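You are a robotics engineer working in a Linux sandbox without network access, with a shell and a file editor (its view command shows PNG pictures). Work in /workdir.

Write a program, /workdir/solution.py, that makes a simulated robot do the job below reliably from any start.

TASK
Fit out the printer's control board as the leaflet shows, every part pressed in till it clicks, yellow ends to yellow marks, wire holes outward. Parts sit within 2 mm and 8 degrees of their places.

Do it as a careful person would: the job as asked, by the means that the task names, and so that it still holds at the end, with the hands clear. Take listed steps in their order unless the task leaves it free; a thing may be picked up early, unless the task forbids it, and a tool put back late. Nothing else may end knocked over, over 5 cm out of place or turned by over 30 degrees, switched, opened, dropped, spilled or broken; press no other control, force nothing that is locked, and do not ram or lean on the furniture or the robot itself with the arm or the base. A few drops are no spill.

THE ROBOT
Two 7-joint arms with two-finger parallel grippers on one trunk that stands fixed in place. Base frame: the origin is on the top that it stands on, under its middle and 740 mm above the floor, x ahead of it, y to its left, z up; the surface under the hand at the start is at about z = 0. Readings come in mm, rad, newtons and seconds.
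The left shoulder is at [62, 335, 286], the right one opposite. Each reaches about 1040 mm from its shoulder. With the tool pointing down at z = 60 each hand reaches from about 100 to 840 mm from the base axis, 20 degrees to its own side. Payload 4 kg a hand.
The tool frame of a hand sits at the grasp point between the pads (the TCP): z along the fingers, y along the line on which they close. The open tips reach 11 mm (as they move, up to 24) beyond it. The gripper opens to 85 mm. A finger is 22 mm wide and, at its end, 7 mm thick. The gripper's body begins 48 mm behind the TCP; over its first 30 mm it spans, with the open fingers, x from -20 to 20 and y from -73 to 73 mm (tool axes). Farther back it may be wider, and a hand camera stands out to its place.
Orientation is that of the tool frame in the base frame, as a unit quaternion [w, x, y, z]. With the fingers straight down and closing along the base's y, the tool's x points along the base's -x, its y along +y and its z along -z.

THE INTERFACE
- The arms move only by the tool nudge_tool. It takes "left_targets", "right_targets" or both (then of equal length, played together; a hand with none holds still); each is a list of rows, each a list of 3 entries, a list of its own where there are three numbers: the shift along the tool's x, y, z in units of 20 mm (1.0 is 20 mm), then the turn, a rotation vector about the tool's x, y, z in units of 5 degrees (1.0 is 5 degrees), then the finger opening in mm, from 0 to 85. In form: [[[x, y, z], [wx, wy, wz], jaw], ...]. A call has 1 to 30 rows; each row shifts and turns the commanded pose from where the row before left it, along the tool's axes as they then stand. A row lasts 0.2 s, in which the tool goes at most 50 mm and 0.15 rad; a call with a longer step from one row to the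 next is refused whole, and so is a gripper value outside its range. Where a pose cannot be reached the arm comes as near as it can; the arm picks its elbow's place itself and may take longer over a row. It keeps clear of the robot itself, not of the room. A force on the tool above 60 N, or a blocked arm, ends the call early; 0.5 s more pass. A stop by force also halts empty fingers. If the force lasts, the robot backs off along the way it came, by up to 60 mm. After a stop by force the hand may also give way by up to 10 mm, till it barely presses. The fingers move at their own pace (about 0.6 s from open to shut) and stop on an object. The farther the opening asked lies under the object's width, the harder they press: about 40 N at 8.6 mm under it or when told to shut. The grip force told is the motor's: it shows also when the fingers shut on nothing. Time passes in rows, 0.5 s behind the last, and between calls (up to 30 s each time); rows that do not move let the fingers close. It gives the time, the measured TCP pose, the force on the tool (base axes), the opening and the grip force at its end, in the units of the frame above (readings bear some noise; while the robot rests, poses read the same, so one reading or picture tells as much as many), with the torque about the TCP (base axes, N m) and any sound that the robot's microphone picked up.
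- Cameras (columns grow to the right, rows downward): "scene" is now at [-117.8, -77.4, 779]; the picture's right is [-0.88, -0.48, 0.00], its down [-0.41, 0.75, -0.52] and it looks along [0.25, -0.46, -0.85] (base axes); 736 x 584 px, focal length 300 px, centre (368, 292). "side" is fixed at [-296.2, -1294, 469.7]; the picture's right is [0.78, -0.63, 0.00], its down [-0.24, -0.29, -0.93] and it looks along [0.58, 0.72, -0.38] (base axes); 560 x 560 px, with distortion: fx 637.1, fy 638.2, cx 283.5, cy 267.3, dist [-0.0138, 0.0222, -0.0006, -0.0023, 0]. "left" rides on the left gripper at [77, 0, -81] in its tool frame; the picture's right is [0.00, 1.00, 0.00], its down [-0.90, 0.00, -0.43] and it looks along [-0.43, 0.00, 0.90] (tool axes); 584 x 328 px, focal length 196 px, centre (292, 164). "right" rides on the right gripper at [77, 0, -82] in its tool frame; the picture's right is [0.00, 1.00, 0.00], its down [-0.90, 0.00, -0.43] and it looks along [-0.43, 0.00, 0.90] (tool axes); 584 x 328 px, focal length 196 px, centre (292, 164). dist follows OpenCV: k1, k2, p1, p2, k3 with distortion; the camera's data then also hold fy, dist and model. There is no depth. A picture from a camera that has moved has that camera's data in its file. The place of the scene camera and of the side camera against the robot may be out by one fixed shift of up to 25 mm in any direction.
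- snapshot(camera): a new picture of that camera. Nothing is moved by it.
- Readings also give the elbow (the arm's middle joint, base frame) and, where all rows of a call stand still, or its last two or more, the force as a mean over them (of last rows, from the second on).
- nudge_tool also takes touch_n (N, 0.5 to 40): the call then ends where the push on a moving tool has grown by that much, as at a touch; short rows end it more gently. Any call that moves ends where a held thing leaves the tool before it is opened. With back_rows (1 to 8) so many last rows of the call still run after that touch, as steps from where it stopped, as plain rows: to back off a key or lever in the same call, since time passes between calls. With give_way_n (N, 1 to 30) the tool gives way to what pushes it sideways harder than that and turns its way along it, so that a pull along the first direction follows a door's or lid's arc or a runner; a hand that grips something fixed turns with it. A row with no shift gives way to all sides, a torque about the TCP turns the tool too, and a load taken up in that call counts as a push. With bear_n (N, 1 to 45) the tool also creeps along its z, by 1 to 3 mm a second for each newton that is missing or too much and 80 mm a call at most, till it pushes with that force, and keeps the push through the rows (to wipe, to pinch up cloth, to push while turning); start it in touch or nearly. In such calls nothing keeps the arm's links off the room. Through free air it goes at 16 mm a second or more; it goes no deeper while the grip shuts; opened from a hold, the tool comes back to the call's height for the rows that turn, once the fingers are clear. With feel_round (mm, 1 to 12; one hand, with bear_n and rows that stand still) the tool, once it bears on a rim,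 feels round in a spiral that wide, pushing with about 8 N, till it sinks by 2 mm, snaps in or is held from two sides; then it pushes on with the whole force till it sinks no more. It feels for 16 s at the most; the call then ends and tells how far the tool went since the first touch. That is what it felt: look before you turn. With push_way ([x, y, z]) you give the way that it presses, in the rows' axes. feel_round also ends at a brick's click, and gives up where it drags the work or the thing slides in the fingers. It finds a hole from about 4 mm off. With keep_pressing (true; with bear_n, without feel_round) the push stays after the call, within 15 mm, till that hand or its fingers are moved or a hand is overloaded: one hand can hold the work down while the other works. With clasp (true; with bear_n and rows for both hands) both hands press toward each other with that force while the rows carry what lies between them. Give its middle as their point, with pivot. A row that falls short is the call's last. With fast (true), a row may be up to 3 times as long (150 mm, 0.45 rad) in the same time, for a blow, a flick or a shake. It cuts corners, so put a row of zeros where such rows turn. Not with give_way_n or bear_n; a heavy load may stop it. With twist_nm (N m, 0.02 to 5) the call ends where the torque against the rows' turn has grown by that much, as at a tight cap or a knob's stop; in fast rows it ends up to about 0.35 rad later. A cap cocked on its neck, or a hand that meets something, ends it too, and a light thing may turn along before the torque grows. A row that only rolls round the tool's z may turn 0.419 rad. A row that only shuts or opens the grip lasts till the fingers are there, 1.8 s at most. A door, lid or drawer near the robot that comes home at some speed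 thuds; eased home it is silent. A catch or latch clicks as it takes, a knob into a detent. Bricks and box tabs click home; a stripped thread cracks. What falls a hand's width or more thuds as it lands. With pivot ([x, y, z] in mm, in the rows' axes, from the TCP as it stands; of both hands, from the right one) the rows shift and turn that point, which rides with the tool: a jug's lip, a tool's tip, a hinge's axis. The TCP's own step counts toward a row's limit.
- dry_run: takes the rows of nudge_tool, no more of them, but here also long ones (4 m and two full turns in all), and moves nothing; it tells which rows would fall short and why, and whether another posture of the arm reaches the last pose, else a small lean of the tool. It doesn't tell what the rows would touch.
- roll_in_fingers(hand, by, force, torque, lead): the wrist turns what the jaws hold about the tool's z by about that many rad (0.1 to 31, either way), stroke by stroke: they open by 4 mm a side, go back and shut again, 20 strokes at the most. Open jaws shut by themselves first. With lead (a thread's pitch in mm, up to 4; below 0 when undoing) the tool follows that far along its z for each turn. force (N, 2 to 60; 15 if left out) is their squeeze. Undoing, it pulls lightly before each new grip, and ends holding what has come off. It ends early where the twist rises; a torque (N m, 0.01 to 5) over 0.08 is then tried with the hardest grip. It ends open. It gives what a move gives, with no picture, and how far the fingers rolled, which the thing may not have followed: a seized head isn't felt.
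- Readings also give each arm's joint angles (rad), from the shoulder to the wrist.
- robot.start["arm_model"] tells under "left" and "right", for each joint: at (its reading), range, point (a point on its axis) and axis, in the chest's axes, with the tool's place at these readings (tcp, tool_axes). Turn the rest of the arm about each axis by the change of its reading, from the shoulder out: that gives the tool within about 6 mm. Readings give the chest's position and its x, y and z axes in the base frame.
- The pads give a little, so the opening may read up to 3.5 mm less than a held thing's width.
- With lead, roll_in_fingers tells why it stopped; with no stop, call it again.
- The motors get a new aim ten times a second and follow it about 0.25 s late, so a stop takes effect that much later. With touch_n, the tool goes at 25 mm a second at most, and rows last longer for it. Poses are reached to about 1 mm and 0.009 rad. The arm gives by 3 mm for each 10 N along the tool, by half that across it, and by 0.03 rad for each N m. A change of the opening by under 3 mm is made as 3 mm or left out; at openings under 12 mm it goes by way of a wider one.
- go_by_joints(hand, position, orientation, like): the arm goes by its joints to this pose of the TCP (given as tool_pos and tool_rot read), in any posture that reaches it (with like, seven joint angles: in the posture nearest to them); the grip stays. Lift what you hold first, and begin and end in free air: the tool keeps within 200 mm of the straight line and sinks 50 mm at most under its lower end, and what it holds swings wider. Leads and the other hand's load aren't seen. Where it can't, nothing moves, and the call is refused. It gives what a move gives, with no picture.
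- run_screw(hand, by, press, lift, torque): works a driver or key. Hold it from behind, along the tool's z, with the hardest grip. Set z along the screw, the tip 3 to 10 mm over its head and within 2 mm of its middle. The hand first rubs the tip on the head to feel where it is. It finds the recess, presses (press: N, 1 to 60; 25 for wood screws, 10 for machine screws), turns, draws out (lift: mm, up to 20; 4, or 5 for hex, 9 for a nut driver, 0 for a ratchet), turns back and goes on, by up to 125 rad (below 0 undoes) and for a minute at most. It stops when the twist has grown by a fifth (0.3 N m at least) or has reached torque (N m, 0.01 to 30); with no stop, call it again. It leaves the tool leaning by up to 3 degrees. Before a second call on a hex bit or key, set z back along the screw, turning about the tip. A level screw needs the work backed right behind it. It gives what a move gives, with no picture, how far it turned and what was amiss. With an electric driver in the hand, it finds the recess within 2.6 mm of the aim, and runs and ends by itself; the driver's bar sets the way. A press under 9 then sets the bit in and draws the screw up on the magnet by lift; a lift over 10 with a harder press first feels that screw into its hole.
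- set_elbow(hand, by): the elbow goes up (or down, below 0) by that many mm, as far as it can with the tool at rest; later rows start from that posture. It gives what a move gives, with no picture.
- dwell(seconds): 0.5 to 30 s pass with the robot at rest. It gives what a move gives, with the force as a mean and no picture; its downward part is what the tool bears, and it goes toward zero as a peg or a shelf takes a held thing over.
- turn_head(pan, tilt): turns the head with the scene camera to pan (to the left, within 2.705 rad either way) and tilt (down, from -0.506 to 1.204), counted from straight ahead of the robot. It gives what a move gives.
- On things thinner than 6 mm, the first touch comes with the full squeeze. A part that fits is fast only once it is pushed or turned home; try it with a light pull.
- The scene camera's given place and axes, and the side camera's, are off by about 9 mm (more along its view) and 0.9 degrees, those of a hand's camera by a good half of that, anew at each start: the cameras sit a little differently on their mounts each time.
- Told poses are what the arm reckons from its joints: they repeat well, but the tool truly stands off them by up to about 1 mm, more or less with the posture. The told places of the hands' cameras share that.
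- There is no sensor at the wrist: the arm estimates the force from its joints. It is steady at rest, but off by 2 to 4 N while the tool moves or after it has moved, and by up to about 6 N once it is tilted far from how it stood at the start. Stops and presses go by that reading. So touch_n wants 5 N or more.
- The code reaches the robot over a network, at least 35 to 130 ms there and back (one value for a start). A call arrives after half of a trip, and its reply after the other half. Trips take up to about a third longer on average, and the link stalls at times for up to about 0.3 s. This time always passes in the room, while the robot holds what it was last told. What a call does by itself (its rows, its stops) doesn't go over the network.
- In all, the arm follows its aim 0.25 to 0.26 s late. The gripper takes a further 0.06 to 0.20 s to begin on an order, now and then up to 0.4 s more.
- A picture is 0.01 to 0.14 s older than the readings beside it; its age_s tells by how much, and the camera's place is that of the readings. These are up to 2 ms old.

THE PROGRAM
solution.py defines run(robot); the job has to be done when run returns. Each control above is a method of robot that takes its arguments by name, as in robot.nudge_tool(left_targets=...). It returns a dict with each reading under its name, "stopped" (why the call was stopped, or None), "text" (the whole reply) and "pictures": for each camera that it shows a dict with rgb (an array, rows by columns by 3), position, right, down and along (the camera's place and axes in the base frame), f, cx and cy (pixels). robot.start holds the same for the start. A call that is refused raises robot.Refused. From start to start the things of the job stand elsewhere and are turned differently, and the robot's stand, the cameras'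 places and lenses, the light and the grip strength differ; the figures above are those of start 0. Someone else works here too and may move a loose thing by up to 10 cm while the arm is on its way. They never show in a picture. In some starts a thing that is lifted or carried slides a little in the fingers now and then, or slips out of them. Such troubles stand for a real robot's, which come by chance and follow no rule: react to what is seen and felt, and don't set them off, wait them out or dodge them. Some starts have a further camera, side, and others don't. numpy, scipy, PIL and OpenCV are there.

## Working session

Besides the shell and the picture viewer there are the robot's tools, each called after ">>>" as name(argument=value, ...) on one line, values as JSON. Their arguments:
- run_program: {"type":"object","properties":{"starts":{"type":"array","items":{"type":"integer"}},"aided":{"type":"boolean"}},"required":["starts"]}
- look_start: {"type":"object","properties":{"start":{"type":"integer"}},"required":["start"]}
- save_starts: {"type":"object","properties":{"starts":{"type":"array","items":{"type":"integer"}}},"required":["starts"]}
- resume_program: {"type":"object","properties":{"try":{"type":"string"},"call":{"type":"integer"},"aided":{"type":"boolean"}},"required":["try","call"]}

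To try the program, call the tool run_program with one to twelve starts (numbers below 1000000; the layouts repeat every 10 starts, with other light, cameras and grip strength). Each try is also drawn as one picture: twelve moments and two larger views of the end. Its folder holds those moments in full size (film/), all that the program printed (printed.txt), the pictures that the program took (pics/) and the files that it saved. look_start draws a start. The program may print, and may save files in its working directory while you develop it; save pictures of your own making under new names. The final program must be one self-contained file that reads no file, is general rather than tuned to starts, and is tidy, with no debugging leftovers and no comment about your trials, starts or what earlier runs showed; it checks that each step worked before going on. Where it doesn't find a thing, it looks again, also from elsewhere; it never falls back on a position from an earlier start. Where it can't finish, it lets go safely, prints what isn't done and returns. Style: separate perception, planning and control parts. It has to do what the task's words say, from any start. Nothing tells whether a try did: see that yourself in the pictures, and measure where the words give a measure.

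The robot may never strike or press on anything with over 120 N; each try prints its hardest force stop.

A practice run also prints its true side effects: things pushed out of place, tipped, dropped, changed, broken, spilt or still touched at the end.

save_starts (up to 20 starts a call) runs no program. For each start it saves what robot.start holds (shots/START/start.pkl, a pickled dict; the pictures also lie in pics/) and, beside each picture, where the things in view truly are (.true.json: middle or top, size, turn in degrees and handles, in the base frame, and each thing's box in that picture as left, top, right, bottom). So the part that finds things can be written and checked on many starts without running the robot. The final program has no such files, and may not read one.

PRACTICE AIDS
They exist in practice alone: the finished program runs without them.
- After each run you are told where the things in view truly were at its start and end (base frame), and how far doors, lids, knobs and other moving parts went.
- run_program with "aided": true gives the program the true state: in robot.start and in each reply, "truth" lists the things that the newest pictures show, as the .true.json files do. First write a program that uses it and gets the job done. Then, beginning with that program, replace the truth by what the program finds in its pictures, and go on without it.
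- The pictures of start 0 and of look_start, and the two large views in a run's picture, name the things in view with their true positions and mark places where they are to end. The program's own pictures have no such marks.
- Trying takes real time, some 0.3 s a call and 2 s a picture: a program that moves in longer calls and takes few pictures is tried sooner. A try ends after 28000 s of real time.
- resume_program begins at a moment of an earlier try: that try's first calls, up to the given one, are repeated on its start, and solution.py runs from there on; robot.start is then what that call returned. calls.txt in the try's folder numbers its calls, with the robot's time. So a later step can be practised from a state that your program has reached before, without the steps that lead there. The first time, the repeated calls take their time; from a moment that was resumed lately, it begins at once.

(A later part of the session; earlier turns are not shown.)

```bash
cd /workdir; cat src/f_plan.py; cat dev/extra.py; cat dev/lg
```

```text
# ======================================================================================
# Planning: the arms, the room they move in, and ways through it
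# ======================================================================================

HANDS = ('left', 'right')
PAD_WIDTH, PAD_LENGTH, PAD_THICK = 22.0, 37.5, 7.0
CLUTTER_TOP = 62.0
HEAD_POST = np.array([(0, 0, 20, 58)] + [(x, 0, 88, 40) for x in (-90, -60, -30, 0, 25, 48)]
                     + [(0, 0, z, 27) for z in range(115, 800, 30)], float)


def finger_balls(gap):
    """One finger with its links as balls (x, y, z, radius) in the tool frame."""
    y, z = gap / 2, tip_reach(gap)
    across = np.linspace(-11, 11, 7)
    balls = [(x, y + dy, z, 0) for x in across for dy in (0.8, PAD_THICK)]
    balls += [(x, y + dy, z - back, 0) for x in (-11, 11) for dy in (0.8, PAD_THICK) for back in (5, 10, 16, 23, 30, 37)]
    for side in (-1, 1):
        balls += [(5 * side, y + 7, z - 24, 6), (6 * side, y + 11, z - 34, 7), (12 * side, y + 7.5, z - 46, 8),
                  (9 * side, y + 25, z - 51, 8), (9 * side, 52 + y / 4, -62, 11), (9 * side, 50, -85, 14)]
    return np.array(balls)


def hand_balls(gap):
    finger = finger_balls(gap)
    body = [(0, y, -69, 22) for y in (-24, 0, 24)] + [(0, 0, z, 43) for z in (-112, -145)]
    body += [(x, y, z, 13) for x, z in ((88, -84), (68, -95)) for y in (-11, 11)] + [(48, 0, -112, 16)]
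    body += [(x, y, z, 11) for x, z in ((-41, -88), (-51, -112)) for y in (-12, 12)]
    body += [(52, y, -166, 22) for y in (-26, 0, 26)] + [(0, 0, z, 45) for z in (-185, -225, -265, -309)]
    return np.vstack([finger, finger * (1, -1, 1, 1), body])


def placed(balls, at):
    """Balls carried by one pose or by a stack of poses."""
    centres = balls[:, :3] @ np.swapaxes(at[..., :3, :3], -1, -2) + at[..., None, :3, 3]
    return np.concatenate([centres, np.broadcast_to(balls[:, 3:], centres.shape[:-1] + (1,))], -1)


class Solids:
    """Turned boxes, for asking how far balls keep clear of them."""

    def __init__(self, items=()):
        self.items = list(items)
        self.to_box = np.array([inverse(at) for at, _ in self.items], np.float32).reshape(-1, 4, 4)
        self.half = np.array([half for _, half in self.items], np.float32).reshape(-1, 3)

    def __add__(self, other):
        return Solids(self.items + other.items)

    @staticmethod
    def block(low, high, at=np.eye(4)):
        low, high = np.asarray(low, float), np.asarray(high, float)
        return Solids([(at @ shift((low + high) / 2), (high - low) / 2)])

    @staticmethod
    def of(shape, at):
        return Solids((at @ shift((low + high) / 2), (high - low) / 2)
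                      for low, high in zip(shape.low, shape.high) if min(high - low) > 0.8)

    def corners(self):
        return np.array([apply(at, (2 * CORNER_BITS - 1) * half) for at, half in self.items]).reshape(-1, 8, 3)

    def near(self, point, distance):
        if not self.items:
            return self
        return Solids(itertools.compress(self.items, self._distances(np.array([point]), slice(None))[0] < distance))

    def _distances(self, points, which):
        to_box = self.to_box[which]
        local = (points.astype(np.float32) @ to_box[:, :3, :3].reshape(-1, 3).T).reshape(len(points), -1, 3)
        out = np.abs(local + to_box[:, :3, 3]) - self.half[which]
        x, y, z = np.moveaxis(out, -1, 0)
        inside = np.minimum(np.maximum(np.maximum(x, y), z), 0)
        return np.sqrt(np.maximum(x, 0) ** 2 + np.maximum(y, 0) ** 2 + np.maximum(z, 0) ** 2) + inside

    def clearance(self, balls, enough=40.0):
        """For each ball the gap to the nearest box, up to `enough`."""
        flat = balls.reshape(-1, 4)
        out = np.full(len(flat), enough)
        if self.items and len(flat):
            middle = (flat[:, :3].min(0) + flat[:, :3].max(0)) / 2
            span = (np.linalg.norm(flat[:, :3] - middle, axis=1) + flat[:, 3]).max()
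            near = self._distances(middle[None], slice(None))[0] < span + enough
            for i in range(0, len(flat) if near.any() else 0, 4000):
                part = flat[i:i + 4000]
                out[i:i + 4000] = np.minimum(self._distances(part[:, :3], near).min(1) - part[:, 3], enough)
        return out.reshape(balls.shape[:-1])


def ball_gaps(a, b):
    """Least gap between the sets of balls a[..., n, 4] and b[..., m, 4]."""
    d = a[..., :, None, :3] - b[..., None, :, :3]
    return (np.sqrt((d * d).sum(-1)) - a[..., :, None, 3] - b[..., None, :, 3]).min((-1, -2))


class Chain:
    """Kinematics of one arm, from the robot's own model of it."""

    SWIVELS = np.radians([-70, -50, -32, -15, 0, 15, 32, 50, 70])

    def __init__(self, model, chest):
        points = np.vstack([model['point'], model['tcp']]).astype(float)
        axes, tool = np.array(model['axis'], float), np.array(model['tool_axes']).T
        for i, angle in enumerate(model['at']):
            rot = Rotation.from_rotvec(-unit(axes[i]) * angle).as_matrix()
            points[i + 1:] = (points[i + 1:] - points[i]) @ rot.T + points[i]
            axes[i + 1:], tool = axes[i + 1:] @ rot.T, rot @ tool
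        self.points, self.axes, self.tool = points + chest, np.round(axes), np.round(tool)
        self.limits = np.array(model['range'])
        self.shoulder = np.r_[self.points[0, :2], self.points[1, 2]]
        self.upper, self.fore, self.wrist = np.diff(self.points[1::2, 2])
        self.column = np.array([(*self.shoulder[:2], z, 47) for z in range(0, 150, 21)]
                               + [(*self.shoulder[:2], z, 58) for z in (185, 235, 286)], float)
        self._cross = [np.cross(np.eye(3), axis) for axis in self.axes]

    def forward(self, q):
        """Joint points, joint axes and tool poses for a stack of postures."""
        q = np.atleast_2d(q)
        rot, points, axes = np.tile(np.eye(3), (len(q), 1, 1)), [np.tile(self.points[0], (len(q), 1))], []
        for i, k in enumerate(self._cross):
            axes.append(rot @ self.axes[i])
            rot = rot @ (np.eye(3) + np.sin(q[:, i, None, None]) * k + (1 - np.cos(q[:, i, None, None])) * (k @ k))
            points.append(points[-1] + rot @ (self.points[i + 1] - self.points[i]))
        tools = np.tile(np.eye(4), (len(q), 1, 1))
        tools[:, :3, :3], tools[:, :3, 3] = rot @ self.tool, points[-1]
        return np.stack(points, 1), np.stack(axes, 1), tools

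    def refine(self, q, goal, rounds=3):
        """Nearby postures that reach the goal, and which of them do."""
        q = np.atleast_2d(q)
        for i in range(rounds + 1):
            points, axes, tools = self.forward(q)
            spin = goal[..., :3, :3] @ np.swapaxes(tools[:, :3, :3], 1, 2)
            miss = np.c_[(goal[..., :3, 3] - points[:, 7]) / 300, Rotation.from_matrix(spin).as_rotvec()]
            if i < rounds:
                j = np.concatenate([np.cross(axes, points[:, 7:] - points[:, :7]) / 300, axes], 2)
                q = q + (j @ np.linalg.solve(np.swapaxes(j, 1, 2) @ j + 1e-4 * np.eye(6), miss[..., None]))[..., 0]
        return q, np.abs(miss).max(1) < 0.004

    def slack(self, q):
        """Distance of each posture from the nearest joint limit, or from a stretched elbow."""
        return np.minimum(np.minimum(q - self.limits[:, 0], self.limits[:, 1] - q).min(-1), q[..., 3] - 0.2)

    def wrist_slack(self, tools):
        """How far the wrist stays inside its range of distances from the shoulder."""
        d = np.linalg.norm(tools[..., :3, 3] - self.wrist * tools[..., :3, 2] - self.shoulder, axis=-1)
        return np.minimum(d - 264, self.upper + self.fore - 12 - d)

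    def in_range(self, points):
        return np.abs(np.linalg.norm(points[:, :2] - self.shoulder[:2], axis=1) - 410) < 290

    def postures(self, goal):
        """Elbow-up postures for a tool pose."""
        if self.wrist_slack(goal) < 0:
            return np.zeros((0, 7))
        line = goal[:3, 3] - self.wrist * goal[:3, 2] - self.shoulder
        d, n = np.linalg.norm(line), unit(line)
        up = unit(EZ - n[2] * n)
        along = (self.upper ** 2 - self.fore ** 2 + d * d) / (2 * d)
        elbow = along * n + np.sqrt(self.upper ** 2 - along ** 2) * (
            np.cos(self.SWIVELS)[:, None] * up + np.sin(self.SWIVELS)[:, None] * np.cross(n, up))
        upper, fore = elbow / self.upper, (line - elbow) / self.fore
        hinge = np.cross(upper, fore)
        hinge /= np.linalg.norm(hinge, axis=1, keepdims=True)
        shoulder, forearm = (np.stack([np.cross(hinge, z), hinge, z], 2) for z in (upper, fore))
        wrist = np.swapaxes(forearm, 1, 2) @ goal[:3, :3] @ self.tool.T

        def zyz(m, s):
            return np.c_[np.arctan2(s * m[:, 1, 2], s * m[:, 0, 2]), s * np.arccos(np.clip(m[:, 2, 2], -1, 1)),
                         np.arctan2(s * m[:, 2, 1], -s * m[:, 2, 0])]
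        bend = np.arccos((upper * fore).sum(1))
        q = np.vstack([np.c_[zyz(shoulder, a), bend, zyz(wrist, b)] for a in (1, -1) for b in (1, -1)])
        q = q * self.axes.sum(1)
        q = q[(self.slack(q) > 0) & (np.abs(q[:, 2]) < 2.0)]
        if len(q):
            q, reached = self.refine(q, goal)
            q = q[reached & (self.slack(q) > 0.05)]
        return q

    def split(self, start, goal):
        """Postures on the straight way in joint space, between which the tool strays little."""
        q = np.linspace(start, goal, 9)
        at = self.forward(q)[0][:, 7]
        stray = np.linalg.norm(at - np.linspace(at[0], at[-1], 9), axis=1).max()
        if stray < 110 and at[:, 2].min() > at[[0, -1], 2].min() - 25 and np.abs(goal - start).max() < 2.6:
            return [goal]
        via = max(q[[4, 3, 5]], key=lambda posture: min(self.bend(posture), 0.2))
        return self.split(start, via) + self.split(via, goal)

    @staticmethod
    def bend(q):
        """How far shoulder and wrist are from straight, where a pose no longer tells the posture."""
        return np.minimum(np.abs(q[..., 1]), np.abs(q[..., 5]))

    def link_balls(self, points):
        """Upper arm and forearm as balls, for a stack of joint points."""
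        balls = [np.c_[points[:, a] + s * (points[:, b] - points[:, a]), np.full(len(points), r)]
                 for a, b, s, r in [(1, 3, s, 54) for s in (.25, .42, .6, .8)] + [(1, 3, 1, 66)]
                 + [(3, 5, s, 50) for s in (.2, .4, .6, .8)] + [(3, 5, 1, 58)]]
        return np.stack(balls, 1)


class Motion:
    """Ways for one arm past the furniture, the things on the bench, the robot's body and the other arm."""

    random = np.random.default_rng(0)
    BEHIND = Solids.block((-900, -5, 0), (-40, 5, 1500)) + Solids.block((-900, -1500, 0), (-420, 1500, 1500))
    HIGHEST_TOOL = 720

    def __init__(self, chain, furniture, clutter, other_arm, gap, load=None):
        self.chain, self.furniture, self.clutter, self.other = chain, furniture + self.BEHIND, clutter, other_arm
        hand = hand_balls(gap)
        tips = np.array([(x, s * (gap / 2 + 3.5), tip_reach(gap) - back, 8)
                         for x in (-6, 6) for s in (-1, 1) for back in (4, 16, 30)])
        self.hand = np.vstack([hand[hand[:, 3] > 7], tips] + ([] if load is None else [load]))

    def arm_room(self, q):
        """Least gap of the upper arm and forearm to anything."""
        points, _, tools = self.chain.forward(q)
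        links = self.chain.link_balls(points)
        hand = placed(self.hand[self.hand[:, 2] > -250], tools)
        return np.min([self.furniture.clearance(links).min(1), (links[..., 2] - links[..., 3]).min(1) - 50,
                       ball_gaps(links, self.other), ball_gaps(links[:, 6:], self.chain.column),
                       ball_gaps(hand, links[:, :3])], axis=0)

    def hand_room(self, tools, low=False):
        """Least gap of the hand; unless it works `low`, it has to stay above all that lies on the bench."""
        hand = placed(self.hand, np.asarray(tools))
        height = (hand[..., 2] - hand[..., 3]).min(1)
        below = np.minimum(height, self.clutter.clearance(hand).min(1)) if low else height - CLUTTER_TOP
        return np.min([self.furniture.clearance(hand).min(1), ball_gaps(hand, self.other),
                       ball_gaps(hand, self.chain.column), below], axis=0)

    def room(self, q):
        tools = self.chain.forward(q)[2]
        return np.min([self.arm_room(q), self.hand_room(tools), self.HIGHEST_TOOL - tools[:, 2, 3]], axis=0)

    def _rated(self, goal, margin):
        """The postures that reach a pose with room to spare, and how awkward each is."""
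        q = self.chain.postures(goal)
        room = self.arm_room(q) if len(q) else np.zeros(0)
        q, room = q[room > margin], room[room > margin]
        return q, (1 - room / 40 + 10 * np.maximum(0, 0.3 - self.chain.slack(q)) + 3 * np.maximum(0, 0.3 - self.chain.bend(q))
                   + 3 * np.maximum(0, np.abs(q[:, 4]) - 1.7))

    def awkwardness(self, goal, margin=10):
        """Of the best posture for a pose; infinite if there is none."""
        return self._rated(goal, margin)[1].min(initial=np.inf)

    def ranked(self, goal, q_now):
        """Postures for a pose, the best first."""
        q, cost = self._rated(goal, 10)
        if not len(q):
            return q
        return q[np.argsort(cost + np.abs(q - q_now) @ (0.25, 0.25, 0.25, 0.25, 0.25, 0.25, 0.06) - self.chain.forward(q)[0][:, 3, 2] / 80)]

    def follow(self, q, tools):
        """The posture at the end of a list of tool poses, or None where the arm can't keep up."""
        out, least = [q], min(0.03, self.chain.slack(q) - 0.03)
        for tool in tools:
            q, reached = self.chain.refine(q, tool)
            if not reached[0] or self.chain.slack(q)[0] < least or np.abs(q[0] - out[-1]).max() > 0.6:
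                return None
            out.append(q[0])
        return out[-1] if self.arm_room(np.array(out[1:])).min() > 3 else None

    def line_free(self, a, b, margin=10):
        """Whether the hand can go straight from a to b, never much nearer to things than at its ends."""
        tools = np.array([a] + straight(a, b, 8))
        room = self.hand_room(tools, low=True)
        away = 2.5 * np.arange(len(tools))
        need = np.minimum(margin, np.minimum(room[0] - 1.5 + away, room[-1] - 1.5 + away[::-1]))
        return bool((room >= need).all())

    def way_out(self, tool, q):
        """A pose above the clutter that the hand reaches in a straight line, with its posture."""
        if self.hand_room([tool])[0] > 18:
            return tool, q
        ways = [EZ, unit(EZ - tool[:3, 2]), -tool[:3, 2]]
        ways += [unit(EZ + slope * turn(EZ, a)[:3, 0]) for slope in (0.5, 1.5) for a in range(0, 360, 45)]
        lengths = np.arange(10, 190, 10)
        for need in (22, 12):
            for way in ways:
                ends = np.array([shift(way * length) @ tool for length in lengths])
                free = ends[self.hand_room(ends) > need]
                if len(free) and self.line_free(tool, free[0]):
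                    end = self.follow(q, straight(tool, free[0]))
                    if end is not None:
                        return free[0], end
        return None

    def plan(self, tool, q, goal):
        """Legs from here to the goal: ('line', pose) or ('swing', postures). None if there is no way."""
        mm, degrees = apart(tool, goal)
        if mm < 280 and degrees < 50 and self.line_free(tool, goal):
            end = self.follow(q, straight(tool, goal))
            if end is not None and (self.chain.slack(end) > 0.15 or mm + degrees < 40):
                return [('line', goal)]
        leave = self.way_out(tool, q)
        for posture in self.ranked(goal, q)[:6] if leave else ():
            arrive = self.way_out(goal, posture)
            route = arrive and self.route(leave[1], arrive[1])
            if route:
                return [('line', leave[0])] * (leave[0] is not tool) + [('swing', route), ('line', goal)]
        return None

    def _open(self, a, b, needs):
        """Whether the straight way between two postures is free; less room is asked near its given ends."""
        q = np.linspace(a, b, int(np.abs(b - a).max() / 0.06) + 2)
        need = np.min([room + 60 * np.abs(q - end).max(1) for end, room in needs] + [np.full(len(q), 25)], axis=0)
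        return bool((self.room(q[::4]) >= need[::4]).all() and (self.room(q) >= need).all())

    def _detours(self, start, goal):
        """Postures to try on the way: first with the hand farther out and higher, then ever wider at random."""
        for out, share in itertools.product((1, 2, 3, 4), (0.5, 0.05, 0.95)):
            q = start + share * (goal - start)
            yield q - np.array([0, 0.1, 0, 0.15, 0, 0, 0]) * out
            yield q - np.array([0.2 * np.sign(q[0]), 0.05, 0.25 * q[2], 0.15, 0, 0, 0]) * out
        for spread in np.linspace(0.15, 1.3, 150):
            yield start + self.random.uniform(0, 1) * (goal - start) + self.random.normal(0, spread, 7)

    def route(self, start, goal):
        """Postures from start to goal with free straight ways between them, or None."""
        needs = [(q, min(room, 25) - 8) for q, room in zip((start, goal), self.room(np.array([start, goal])))]
        if self._open(start, goal, needs):
            return [goal]
        trees = [[[start]], [[goal]]]
        for q in self._detours(start, goal):
            q = np.clip(q, self.chain.limits[:, 0] + 0.1, self.chain.limits[:, 1] - 0.1)
            if self.chain.slack(q) < 0.05 or self.chain.bend(q) < 0.12 or self.room(q)[0] < 28:
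                continue
            links = []
            for tree in trees:
                nearest = sorted(tree, key=lambda branch: np.abs(branch[-1] - q).sum())[:2]
                parent = next((branch for branch in nearest if self._open(branch[-1], q, needs)), None)
                if parent:
                    tree.append(parent + [q])
                    links.append(parent)
            if len(links) == 2:
                return self._shortened(links[0] + [q] + links[1][::-1], needs)[1:]
        return None

    def _shortened(self, route, needs):
        for i in range(len(route) - 2, 0, -1):
            if self._open(route[i - 1], route[i + 1], needs):
                del route[i]
        return route
wrap(Handling,'_offset',lambda r,t,s,g:L('   depth',np.round(r[1],1),'at',untwist(inverse(g)@s.arm.tool@s.held)*DEG))
_rel=Handling._release
def _r(s,o,about=None):
    if about is not None: L('   final',untwist(inverse(about)@s.arm.tool@s.held)*DEG,'open',o)
    _rel(s,o,about)
Handling._release=_r
wrap(G,'way_up',lambda r,t,*a:len(r)>1 and L('   WAYUP',r[0],f'{t:.1f}s'))
LIMIT=3000
_nm=Job._next_move
def _n(s,seat):
    if time.time()-_T0>LIMIT: raise RuntimeError('time limit')
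    if s.spent[seat]>13: s.spent[seat]=99
    _nm(s,seat)
Job._next_move=_n
#!/bin/bash
# lg 18.10 from to
r=${1%.*};s=${1#*.}
sed -n "$2,$3p" /workdir/runs/$(printf %03d $r)_start$s/log.txt | grep -v " swing<\|_views<_any\|open_to<\| park<" | sed -e 's/  */ /g' -e 's/\[ /[/g' -e 's/ \]/]/g' -e "s/{'touch_n': \([0-9]*\)}/t\1/" -e 's/stopped in row [0-9]* ([a-z]* hand)/STOP/' -e 's/: the force on the tool changed by.*}//' -e 's/<carry_out//' -e 's/np.float[0-9]*//g' | cut -c1-${W:-210}
```

```bash
cd /workdir; cat dev/hook.py; cat dev/sub.py; cat dev/load.py; sed -n 1,101p src/g_views.py
```

```text
import time,sys,traceback,builtins,resource
exec(open('/workdir/dev/store.py').read())
np.set_printoptions(precision=1,suppress=True,linewidth=200)
_F=open('log.txt','w');_T0=time.time();_S={'v':0,'d':0,'calls':0,'truth':None,'t':0}
DEG=np.r_[1,1,1,57.3,57.3,57.3]
def L(*a): builtins.print(*a,file=_F,flush=True)
def print(*a):
    L('!!!',*a);_S['n']=_S.get('n',0)+1
    if str(a[0]).startswith(('Not fit','All parts','Stopped','real','Traceback')) or 'Error' in str(a[0]): builtins.print(*[str(x)[-400:] for x in a],flush=True)
def D(name,o):
    _S['d']+=1;n=f'd{_S["d"]:03d}_{name}';dump(n+'.pkl',o);return n
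def _vn(v):
    e=_RGB.get(id(v.rgb));return e[0] if e else -1
def _who():
    f=sys._getframe(2);o=[]
    while f and len(o)<2:
        n=f.f_code.co_name
        if n not in('g','look','_look','run_rows','follow','line','_call','w','_go_by_joints','_travel','go','_go'): o.append(n)
        f=f.f_back
    return '<'.join(o)
def _truth(p):
    if not _S['truth']: return ''
    t=min(_S['truth'],key=lambda t:np.linalg.norm(np.array(t['centre'])-p));return f"TRUE {t['name']} d{np.array(t['centre'])-p} yaw{t.get('yaw')} tilt{t.get('tilt')}"
class _Robot:
    def __init__(s,r): s.r=r;s.start=r.start;s.Refused=r.Refused
    def __getattr__(s,name):
        def g(**kw):
            _S['calls']+=1
            try: r=getattr(s.r,name)(**kw)
            except s.r.Refused as e: L('    REFUSED',name,str(e)[:200]);raise
            if name=='snapshot': _S['truth']=r.get('truth');_S['pic']=r['pictures'][kw['camera']]['rgb'];return r
            h=kw.get('hand') or ('left' if 'left_targets' in kw else 'right');rows=kw.get(h+'_targets',[]);_S['t']=r['t']
            opt={k:v for k,v in kw.items() if k in('touch_n','bear_n','feel_round')}
            odd={k:v for k,v in r.items() if k not in('pictures','text','truth','t','stopped','stops so far') and not k.startswith(('left','right','chest','head'))}
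            L(f'    #{_S["calls"]} {r["t"]:.0f} {name[:2]}{len(rows) or ""} {h[0]}',np.array(r[h+'_tool_pos']),'F',np.array(r[h+'_wrist_force']),'g',r[h+'_finger_gap'],opt or '',r['stopped'] or '',odd or '',_who())
            return r
        return g
def wrap(owner,name,after):
    f=owner[name] if isinstance(owner,dict) else getattr(owner,name)
    def w(*a,**k):
        t=time.process_time();r=f(*a,**k);after(r,time.process_time()-t,*a,**k);return r
    if isinstance(owner,dict): owner[name]=w
    else: setattr(owner,name,w)
def _look(v,t,arm,balls):
    _S['v']+=1;_RGB[id(v.rgb)]=(_S['v'],weakref.ref(v.rgb));tag=_who()
    pickle.dump({**v.__dict__,'rgb':cv2.imencode('.png',_S['pic'])[1],'grey':arm.camera.grey,'free':np.packbits(v.free>0),'truth':_S['truth'],'tag':tag},open(f'v{_S["v"]:03d}.pkl','wb'))
    L(f'   view {_S["v"]} {tag}')
wrap(Arm,'look',_look)
G=globals()
wrap(G,'calibrate',lambda r,t,*a:L('  CAL',D('cal',(a,r)),untwist(inverse(CAMERA_MOUNT)@r[0])*DEG,'board',untwist(r[1])*DEG,r[2],f'{t:.1f}s'))
def _rec(R,t,blobs,kinds,levels,leaning,scenery):
    c=apply(R[0].pose,R[0].kind.middle)
    L('  REC',D('rec',((blobs,kinds,levels,leaning,scenery),R)),[_vn(b.view) for b in blobs],'lean'*leaning,c,'up',R[0].pose[2,:3],[(r.kind.name[:8],round(float(r.explained),2),round(r.cost)) for r in R],f'{t:.1f}s',_truth(c))
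wrap(G,'recognise',_rec)
def _con(r,t,kind,at,v,scenery):
    c=apply(r.pose,kind.middle);L('  CONF',D('conf',((kind,at,v,scenery),r)),_vn(v),c-apply(at,kind.middle),f'{apart(at,r.pose)[1]:.1f}deg expl {r.explained:.2f}',_truth(c))
wrap(G,'confirm',_con)
def _hand(r,t,kind,handle,held,v):
    d=np.r_[apply(r.pose,kind.middle)-apply(held,kind.middle),untwist(r.pose@inverse(held))[3:]]*DEG
    L('  HAND',D('hand',((kind,handle,held,v),r)),_vn(v),d,f'expl {r.explained:.2f} {t:.1f}s',_truth(apply(v.tool@held,kind.middle)))
wrap(G,'read_in_hand',_hand)
def _seat(r,t,kind,goal,V,scenery):
    p,O=r;L('  SEAT',D('seat',((kind,goal,V,scenery),r)),kind.name[:8],[_vn(v) for v in V],f'expl {p.explained:.2f}',[(*np.round(apart(goal@shift(kind.middle),o.pose@shift(kind.middle)),1).tolist(),round(float(o.cost/p.cost),2)) for o in O],f'{t:.1f}s',_truth(apply(goal,kind.middle)))
wrap(G,'read_in_seat',_seat)
wrap(G,'hole_evidence',lambda r,t,k,at,v:L('   HOLES',_vn(v),round(r,2)))
wrap(G,'locate_board',lambda r,t,s,b,v,p:L('  BOARD',_vn(v),untwist(inverse(b@shift(p))@r@shift(p))*DEG,f'{t:.1f}s'))
def _mv(m,t,P):
    n=D('plan',(P.bench,P.motions,P.hand_costs,P.part,P.seat,m))
    if m is None: return L(' MOVE none',n,P.kind.name,P.part.centre,f'{t:.1f}s')
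    L(' MOVE',n,P.seat.label,P.kind.name,P.part.centre,m.hand,f'h{P.kind.handles.index(m.grasp.handle)} tilt {tilt_of(m.start@m.grasp.tool):.0f}>{tilt_of(m.end@m.grasp.tool):.0f} cost {m.cost:.1f}',np.array(m.grasp.margins),'SEAT' if m.seat else m.end[:2,3],f'{t:.1f}s','pad',apply(inverse(m.grasp.tool),m.grasp.handle.middle))
wrap(MovePlanner,'next_move',_mv);wrap(MovePlanner,'move_aside',_mv)
def _plan(r,t,m,tool,q,goal):
    if r is None: L('  NOWAY',D('way',(m,tool,q,goal)),f'{t:.1f}s')
wrap(Motion,'plan',_plan)
def _sur(r,t,s):
    L(' SURVEY',D('sur',(s.bench,s.top)),[h[:2,3] for h in s.bench.holders])
    for p in s.bench.parts: k=max(p.likeness,key=p.likeness.get);L('     ',p.centre,p.size,k.name,round(p.likeness[k],2))
wrap(Scout,'survey',_sur)
wrap(Scout,'lose',lambda r,t,s,p:L('  LOST',p.centre))
_press=Arm.press
def press(s,*a,**k):
    t0=s.tool;r=_press(s,*a,**k);L('  PRESS',s.tool[:3,3]-t0[:3,3],f'{apart(t0,s.tool)[1]:.1f}deg',r.get('heard'),r['stopped']);return r
Arm.press=press
if os.path.exists('/workdir/dev/extra.py'): exec(open('/workdir/dev/extra.py').read())
_run=run
def run(robot):
    try: _run(_Robot(robot))
    except Exception: print(traceback.format_exc()[-900:])
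    print(f'real {_S.get("n",1)-1} troubles {time.time()-_T0:.0f}s cpu {time.process_time():.0f}s sim {_S["t"]:.0f}s views {_S["v"]} calls {_S["calls"]} mem {resource.getrusage(0).ru_maxrss//1024}')
def sub(f,a,b):
    f='/workdir/src/'+f.replace('.py','')+'.py';s=open(f).read();assert s.count(a)==1,(f,a,s.count(a));open(f,'w').write(s.replace(a,b))
def cut(f,a,b,new):
    f='/workdir/src/'+f.replace('.py','')+'.py';s=open(f).read();assert s.count(a)==1,(f,a,s.count(a));i=s.index(a);j=s.index(b,i+len(a)) if b else len(s);open(f,'w').write(s[:i]+new+s[j:])
import os
os.environ["OMP_NUM_THREADS"]=os.environ["OPENBLAS_NUM_THREADS"]="1"
"""executes the src files in one namespace (development)"""
import glob,pickle,os,time
def _load(g,upto='z'):
    for f in sorted(glob.glob('/workdir/src/*.py')):
        if os.path.basename(f)[0]<=upto: exec(compile(open(f).read(),f,'exec'),g)
_load(globals())
np.set_printoptions(precision=2,suppress=True,linewidth=170)
_a=np.radians(25.5)
NOM=pose(np.array([[0,1,0],[-np.cos(_a),0,-np.sin(_a)],[-np.sin(_a),0,np.cos(_a)]]).T,(77,0,-81.5))
def shots(run,tags=None):
    D=[pickle.load(open(f,'rb')) for f in sorted(glob.glob(f'/workdir/runs/{run}*/shot*.pkl'))]
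    return [d for d in D if tags is None or d['tag'] in tags.split(',')]
def told(d):
    u,_,v=np.linalg.svd(np.c_[d['right'],d['down'],d['along']]); return pose(u@v,d['position'])
def mkview(d,corr=np.eye(4),blur=.6,grey=None):
    rgb=d['rgb'].astype('f')
    if grey is None:
        hsv=cv2.cvtColor(d['rgb'],cv2.COLOR_RGB2HSV)[:190]; m=(hsv[...,1]<45)&(hsv[...,2]>60)&(hsv[...,2]<170)
        grey=np.median(rgb[:190][m],0)
    free=np.ones(rgb.shape[:2],'f');free[190:]=0
    T=told(d)
    return View(rgb/np.float32(grey),T@corr,d['f'],np.array([d['cx']-.5,d['cy']-.5]),blur,T@inverse(NOM),d['state'][d['hand']+'_finger_gap'],d['hand'],free)
def show(cs,out,scale=4,cols=2,size=None):
    ims=[]
    for c in cs:
        im=np.hstack([c.image,c.drawn,1+c.left*c.trust[...,None]*1.5]);s=scale if size is None else size/c.image.shape[0]
        ims.append(cv2.resize((np.clip(im/2.2,0,1)**.8*255).astype('u1')[...,::-1],None,fx=s,fy=s,interpolation=cv2.INTER_CUBIC))
    tile(ims,out,cols)
def tile(ims,out,cols):
    h=max(i.shape[0] for i in ims);w=max(i.shape[1] for i in ims);rows=(len(ims)+cols-1)//cols
    M=np.zeros((rows*h,cols*w,3),np.uint8)
    for k,i in enumerate(ims): M[k//cols*h:k//cols*h+i.shape[0],k%cols*w:k%cols*w+i.shape[1]]=i
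    cv2.imwrite('/workdir/pics/'+out,M)
exec(open('/workdir/dev/store.py').read())
DEG=np.r_[1,1,1,57.3,57.3,57.3]
def pic(v): return (np.clip(v.rgb/2.2,0,1)**.8*255).astype('u1')[...,::-1]
def rundir(r): 
    a=str(r).split('.');return glob.glob(f'/workdir/runs/{int(a[0]):03d}_start'+(a[1] if a[1:] else '*'))[0]
def dd(r,n): return undump(glob.glob(f"{rundir(r)}/d{int(n):03d}_*.pkl")[0])


# ======================================================================================
# Planning: where to look from
# ======================================================================================

NEAR_RAYS = ((0, -0.3), (-0.7, -0.2), (0.7, -0.2), (0, -0.58), (0, 0.3))
WIDE_RAYS = ((0, -0.35),)


class Vantages:
    """Tool poses from which a hand's camera sees a point along one of its rays, from `depth` or farther."""

    TURNS = np.array([tool_pointing(azimuth, lean) for azimuth in range(0, 360, 30) for lean in (-45, -25.5, 0, 20)])

    def __init__(self, motion, mount, blockers, target, depth, rays):
        self.motion, self.taken = motion, []
        cameras, hand = self.TURNS @ mount, placed(motion.hand, self.TURNS)
        hangs = cameras[:, 2, 3] - (hand[..., 2] - hand[..., 3]).min(1)
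        tools, ways, depths = [], [], []
        for ray, lowest in itertools.product(rays, (40, 85, 150)):
            way = cameras[:, :3, :3] @ np.r_[ray, 1]
            far = np.maximum(depth + lowest - 40, (lowest + hangs - target[2]) / np.maximum(-way[:, 2], 0.1))
            tools.append(self.TURNS.copy())
            tools[-1][:, :3, 3] = target - far[:, None] * way - cameras[:, :3, 3]
            ways.append(way)
            depths.append(far)
        tools, ways, depths = np.concatenate(tools), np.concatenate(ways), np.concatenate(depths)
        lengths = np.linalg.norm(ways, axis=1)
        sights, lengths = ways / lengths[:, None], lengths * depths
        keep = (sights[:, 2] < -0.6) & (motion.chain.wrist_slack(tools) > 8)
        self.tools, self.sights, lengths, depths = tools[keep], sights[keep], lengths[keep], depths[keep]
        self.costs = depths / 50
        if keep.any():
            room = motion.hand_room(self.tools, low=True)
            along = np.geomspace(16, lengths, 12).T[..., None]
            line = np.concatenate([target - along * self.sights[:, None], np.zeros_like(along)], -1)
            robot = ball_gaps(line, np.vstack([motion.chain.column, motion.other]))
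            hidden = np.clip(1 - blockers.clearance(line).min(1) / 7, 0, 2) + 3 * np.clip(1 - robot / 15, 0, 2)
            self.costs += np.where(room > 12, 2 * np.maximum(1 - room / 30, 0), np.inf) + 1.5 * hidden

    def next(self, tool, by_turn=False, facing=None):
        """The next pose: near the present one, and unlike those taken in its line of sight or else in its turn.

        With `facing`, a line of sight along that axis is preferred.
        """
        if not len(self.tools):
            return None

        def degrees_from(other):
            return np.degrees(np.arccos(np.clip(((self.tools[:, :3, :3] * other[:3, :3]).sum((1, 2)) - 1) / 2, -1, 1)))
        turns, mm = degrees_from(tool), np.linalg.norm(self.tools[:, :3, 3] - tool[:3, 3], axis=1)
        costs = self.costs + turns / 120 + mm / 800
        if facing is not None:
            costs -= 6 * np.minimum(np.abs(self.sights @ facing), 0.7)
        if self.taken and by_turn:
            costs -= 6 * np.minimum(np.min([degrees_from(self.tools[i]) for i in self.taken], axis=0) / 80, 1)
        elif self.taken:
            angles = np.degrees(np.arccos(np.clip(self.sights @ self.sights[self.taken].T, -1, 1))).min(1)
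            costs += 0.7 * (turns > 45) - 4 * np.minimum(angles / 45, 1)
        least, best = np.inf, None
        for i in np.argsort(costs)[:120]:
            if costs[i] >= least - 0.2:
                break
            cost = costs[i] + self.motion.awkwardness(self.tools[i])
            least, best = min((least, best), (cost, i), key=lambda choice: choice[0])
            self.costs[i] += np.inf if np.isinf(cost) else 0
        if best is None:
            return None
        self.costs[best] = np.inf
        self.taken.append(best)
        return self.tools[best]


def showing_poses(motion, mount, tool, middle, spots):
    """Tool poses like the given one from which the camera has bare top behind the middle of a held part."""
    sight = tool[:3, :3] @ unit(middle - mount[:3, 3])
    spots = np.c_[spots, np.zeros((len(spots), 2))]
    room = (motion.clutter + motion.furniture).clearance(spots + (0, 0, 8, 0), 70)
    room = np.minimum(room, ball_gaps(spots[:, None], np.vstack([motion.chain.column, motion.other])))
    tools, costs = [], []
    for steep, yaw in itertools.product((58, 35), (0, -35, 35)):
        more = max(0, np.degrees(np.arccos(-sight[2])) - steep)
        turned = turn(EZ, yaw) @ turn(unit(np.cross(sight, -EZ) + 1e-9), more) @ pose(tool[:3, :3])
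        ray = turned[:3, :3] @ unit(middle - mount[:3, 3])
        tools.append(np.tile(turned, (len(spots), 1, 1)))
        tools[-1][:, :3, 3] = spots[:, :3] + ray * 100 / ray[2] - apply(turned, middle)
        costs.append(np.linalg.norm(tools[-1][:, :3, 3] - tool[:3, 3], axis=1) / 120 + (70 - room) / 10 + (more + abs(yaw)) / 40)
    tools = np.concatenate(tools)[np.argsort(np.concatenate(costs))[:400]]
    return (at for at in tools[motion.hand_room(tools) > 12] if motion.awkwardness(at) < 1.5)


def overhead_poses(motion, mount, tool, x, y, height):
    """Tool poses whose camera looks straight down on a strip across the bench, the handiest first."""
    tools = []
    for side, ahead, up in itertools.product((-1, 1), (0, 40, 80, -40), (0, 50)):
        turned = tool_pointing(90 * side, -25.5)
        at = shift(np.array([x + ahead, y - side * height / 3, height + up]) - apply(turned, mount[:3, 3])) @ turned
        tools.append((abs(ahead) / 40 + up / 40 + apart(tool, at)[1] / 120, at))
    return (at for _, at in sorted(tools, key=lambda t: t[0])
            if motion.hand_room([at])[0] > 20 and motion.awkwardness(at, 20) < 2)
```

```bash
cd /workdir; ls runs | tail -12; ls runs/018_start10 | grep -v "^[dv][0-9]" | head; for s in 10 11 12 13 14 15 16 17 18 19; do echo "== $s"; grep '^!!!' runs/018_start$s/log.txt | cut -c1-130 | tail -22; done
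```

```text
017_start18
017_start19
018_start10
018_start11
018_start12
018_start13
018_start14
018_start15
018_start16
018_start17
018_start18
018_start19
calls.txt
film
film.png
log.txt
pics
printed.txt
solution.py
== 10
!!! Y: the fingers did not get round the stepper driver
!!! Z2: the fingers did not get round the stepper driver
!!! Z2: the fingers did not get round the stepper driver
!!! Z2: the left hand lost its part
!!! E: the right hand lost its part
!!! E: no grasp was found for the extruder driver
!!! E: no grasp was found for the extruder driver
!!! E: no grasp was found for the extruder driver
!!! E: no grasp was found for the extruder driver
!!! E: no grasp was found for the extruder driver
!!! Not fitted: E (extruder driver), 10A (10 A fuse), RELAY (relay), RADIO (radio module), FAN (narrow terminal block), HOT END (n
!!! about_middle(kind, at, (6, 6, 4), 12)))
!!! real 11 troubles 1487s cpu 348s sim 1730s views 182 calls 828 mem 313
== 11
!!! Y: no grasp was found for the stepper driver
!!! Y: the fingers did not get round the stepper driver
!!! Z1: no grasp was found for the stepper driver
!!! Z1: the fingers did not get round the stepper driver
!!! Z1: no grasp was found for the stepper driver
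!!! Z1: the fingers did not get round the stepper driver
!!! Z1: no grasp was found for the stepper driver
!!! Z2: no grasp was found for the stepper driver
!!! Z2: no grasp was found for the stepper driver
!!! Z2: no grasp was found for the stepper driver
!!! Z2: no grasp was found for the stepper driver
!!! Z2: no grasp was found for the stepper driver
!!! Z2: no grasp was found for the stepper driver
!!! 15A: the fingers did not get round the 15 A fuse
!!! 10A: the 10 A fuse did not click in
!!! RELAY: the left hand found no way to [ 189. -543.   89.] (the left arm did not get to its posture: None)
!!! RELAY: the relay was not seen in the fingers
!!! RELAY: the left hand found no way to [ 189. -540.   88.] (the left arm did not get to its posture: None)
!!! RELAY: the relay did not click in
!!! Not fitted: Z2 (stepper driver), POWER (wide terminal block), FANS (fan bridge)
!!! ^^^
!!! real 20 troubles 2280s cpu 330s sim 3198s views 373 calls 1683 mem 373
== 12
!!! Not fitted: 10A (10 A fuse), RELAY (relay), RADIO (radio module), FAN (narrow terminal block), HOT END (narrow terminal block)
!!! 
!!! real 1 troubles 832s cpu 130s sim 974s views 113 calls 512 mem 310
== 13
!!! Z1: the stepper driver no longer lies as it was seen
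!!! Not fitted: Z1 (stepper driver), Z2 (stepper driver), E (extruder driver), 20A (20 A fuse), 15A (15 A fuse), 10A (10 A fuse), 
!!! ^^^
!!! real 2 troubles 461s cpu 69s sim 538s views 50 calls 238 mem 329
== 14
!!! X: the fingers did not close rightly on the stepper driver
!!! Z1: no grasp was found for the stepper driver
!!! Z2: no grasp was found for the stepper driver
!!! Z2: no grasp was found for the stepper driver
!!! Z2: no grasp was found for the stepper driver
!!! Z2: no grasp was found for the stepper driver
!!! Z2: no grasp was found for the stepper driver
!!! Z2: no grasp was found for the stepper driver
!!! RELAY: the relay was not seen in the fingers
!!! RELAY: the relay was not seen in the fingers
!!! FANS: the fan bridge no longer lies as it was seen
!!! FANS: the fan bridge no longer lies as it was seen
!!! Not fitted: Z2 (stepper driver), FANS (fan bridge)
!!! about_middle(kind, at, (6, 6, 4), 12)))
!!! real 13 troubles 2008s cpu 402s sim 2352s views 266 calls 1188 mem 452
== 15
!!! X: the stepper driver has slid too far in the fingers
!!! 10A: the 10 A fuse did not click in
!!! 10A: the 10 A fuse did not click in
!!! 10A: the 10 A fuse did not click in
!!! 10A: the fingers did not get round the 10 A fuse
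!!! 10A: the left hand lost its part
!!! FAN: no grasp was found for the narrow terminal block
!!! FAN: no grasp was found for the narrow terminal block
!!! FAN: the fan bridge no longer lies as it was seen
!!! FAN: no grasp was found for the narrow terminal block
!!! FAN: no grasp was found for the narrow terminal block
!!! Not fitted: 10A (10 A fuse), FAN (narrow terminal block)
!!! real 11 troubles 1993s cpu 267s sim 2772s views 278 calls 1405 mem 375
== 16
!!! 20A: the fingers did not get round the 20 A fuse
!!! 15A: the 15 A fuse did not click in
!!! RELAY: the fingers did not close rightly on the relay
!!! Not fitted: RELAY (relay), RADIO (radio module), FAN (narrow terminal block), HOT END (narrow terminal block), BED (wide termi
!!! 
!!! real 4 troubles 1415s cpu 291s sim 1695s views 176 calls 817 mem 338
== 17
!!! X: the stepper driver no longer lies as it was seen
!!! E: the fingers did not get round the extruder driver
!!! E: the fingers did not get round the extruder driver
!!! E: the fingers did not get round the extruder driver
!!! Not fitted: 15A (15 A fuse), 10A (10 A fuse), RELAY (relay), RADIO (radio module), FAN (narrow terminal block), HOT END (narro
!!! ^^^
!!! real 5 troubles 1139s cpu 208s sim 1423s views 141 calls 662 mem 360
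== 18
!!! Z1: the stepper driver did not click in
!!! Not fitted: 20A (20 A fuse), 15A (15 A fuse), 10A (10 A fuse), RELAY (relay), RADIO (radio module), FAN (narrow terminal block
!!! ^^^
!!! real 2 troubles 940s cpu 131s sim 1213s views 110 calls 558 mem 346
== 19
!!! X: the stepper driver did not click in
!!! Not fitted: X (stepper driver), Y (stepper driver), Z1 (stepper driver), Z2 (stepper driver), E (extruder driver), 20A (20 A f
!!! ], about_middle(best.kind, at, 3, 6)))
!!! real 2 troubles 409s cpu 76s sim 383s views 39 calls 159 mem 273
```

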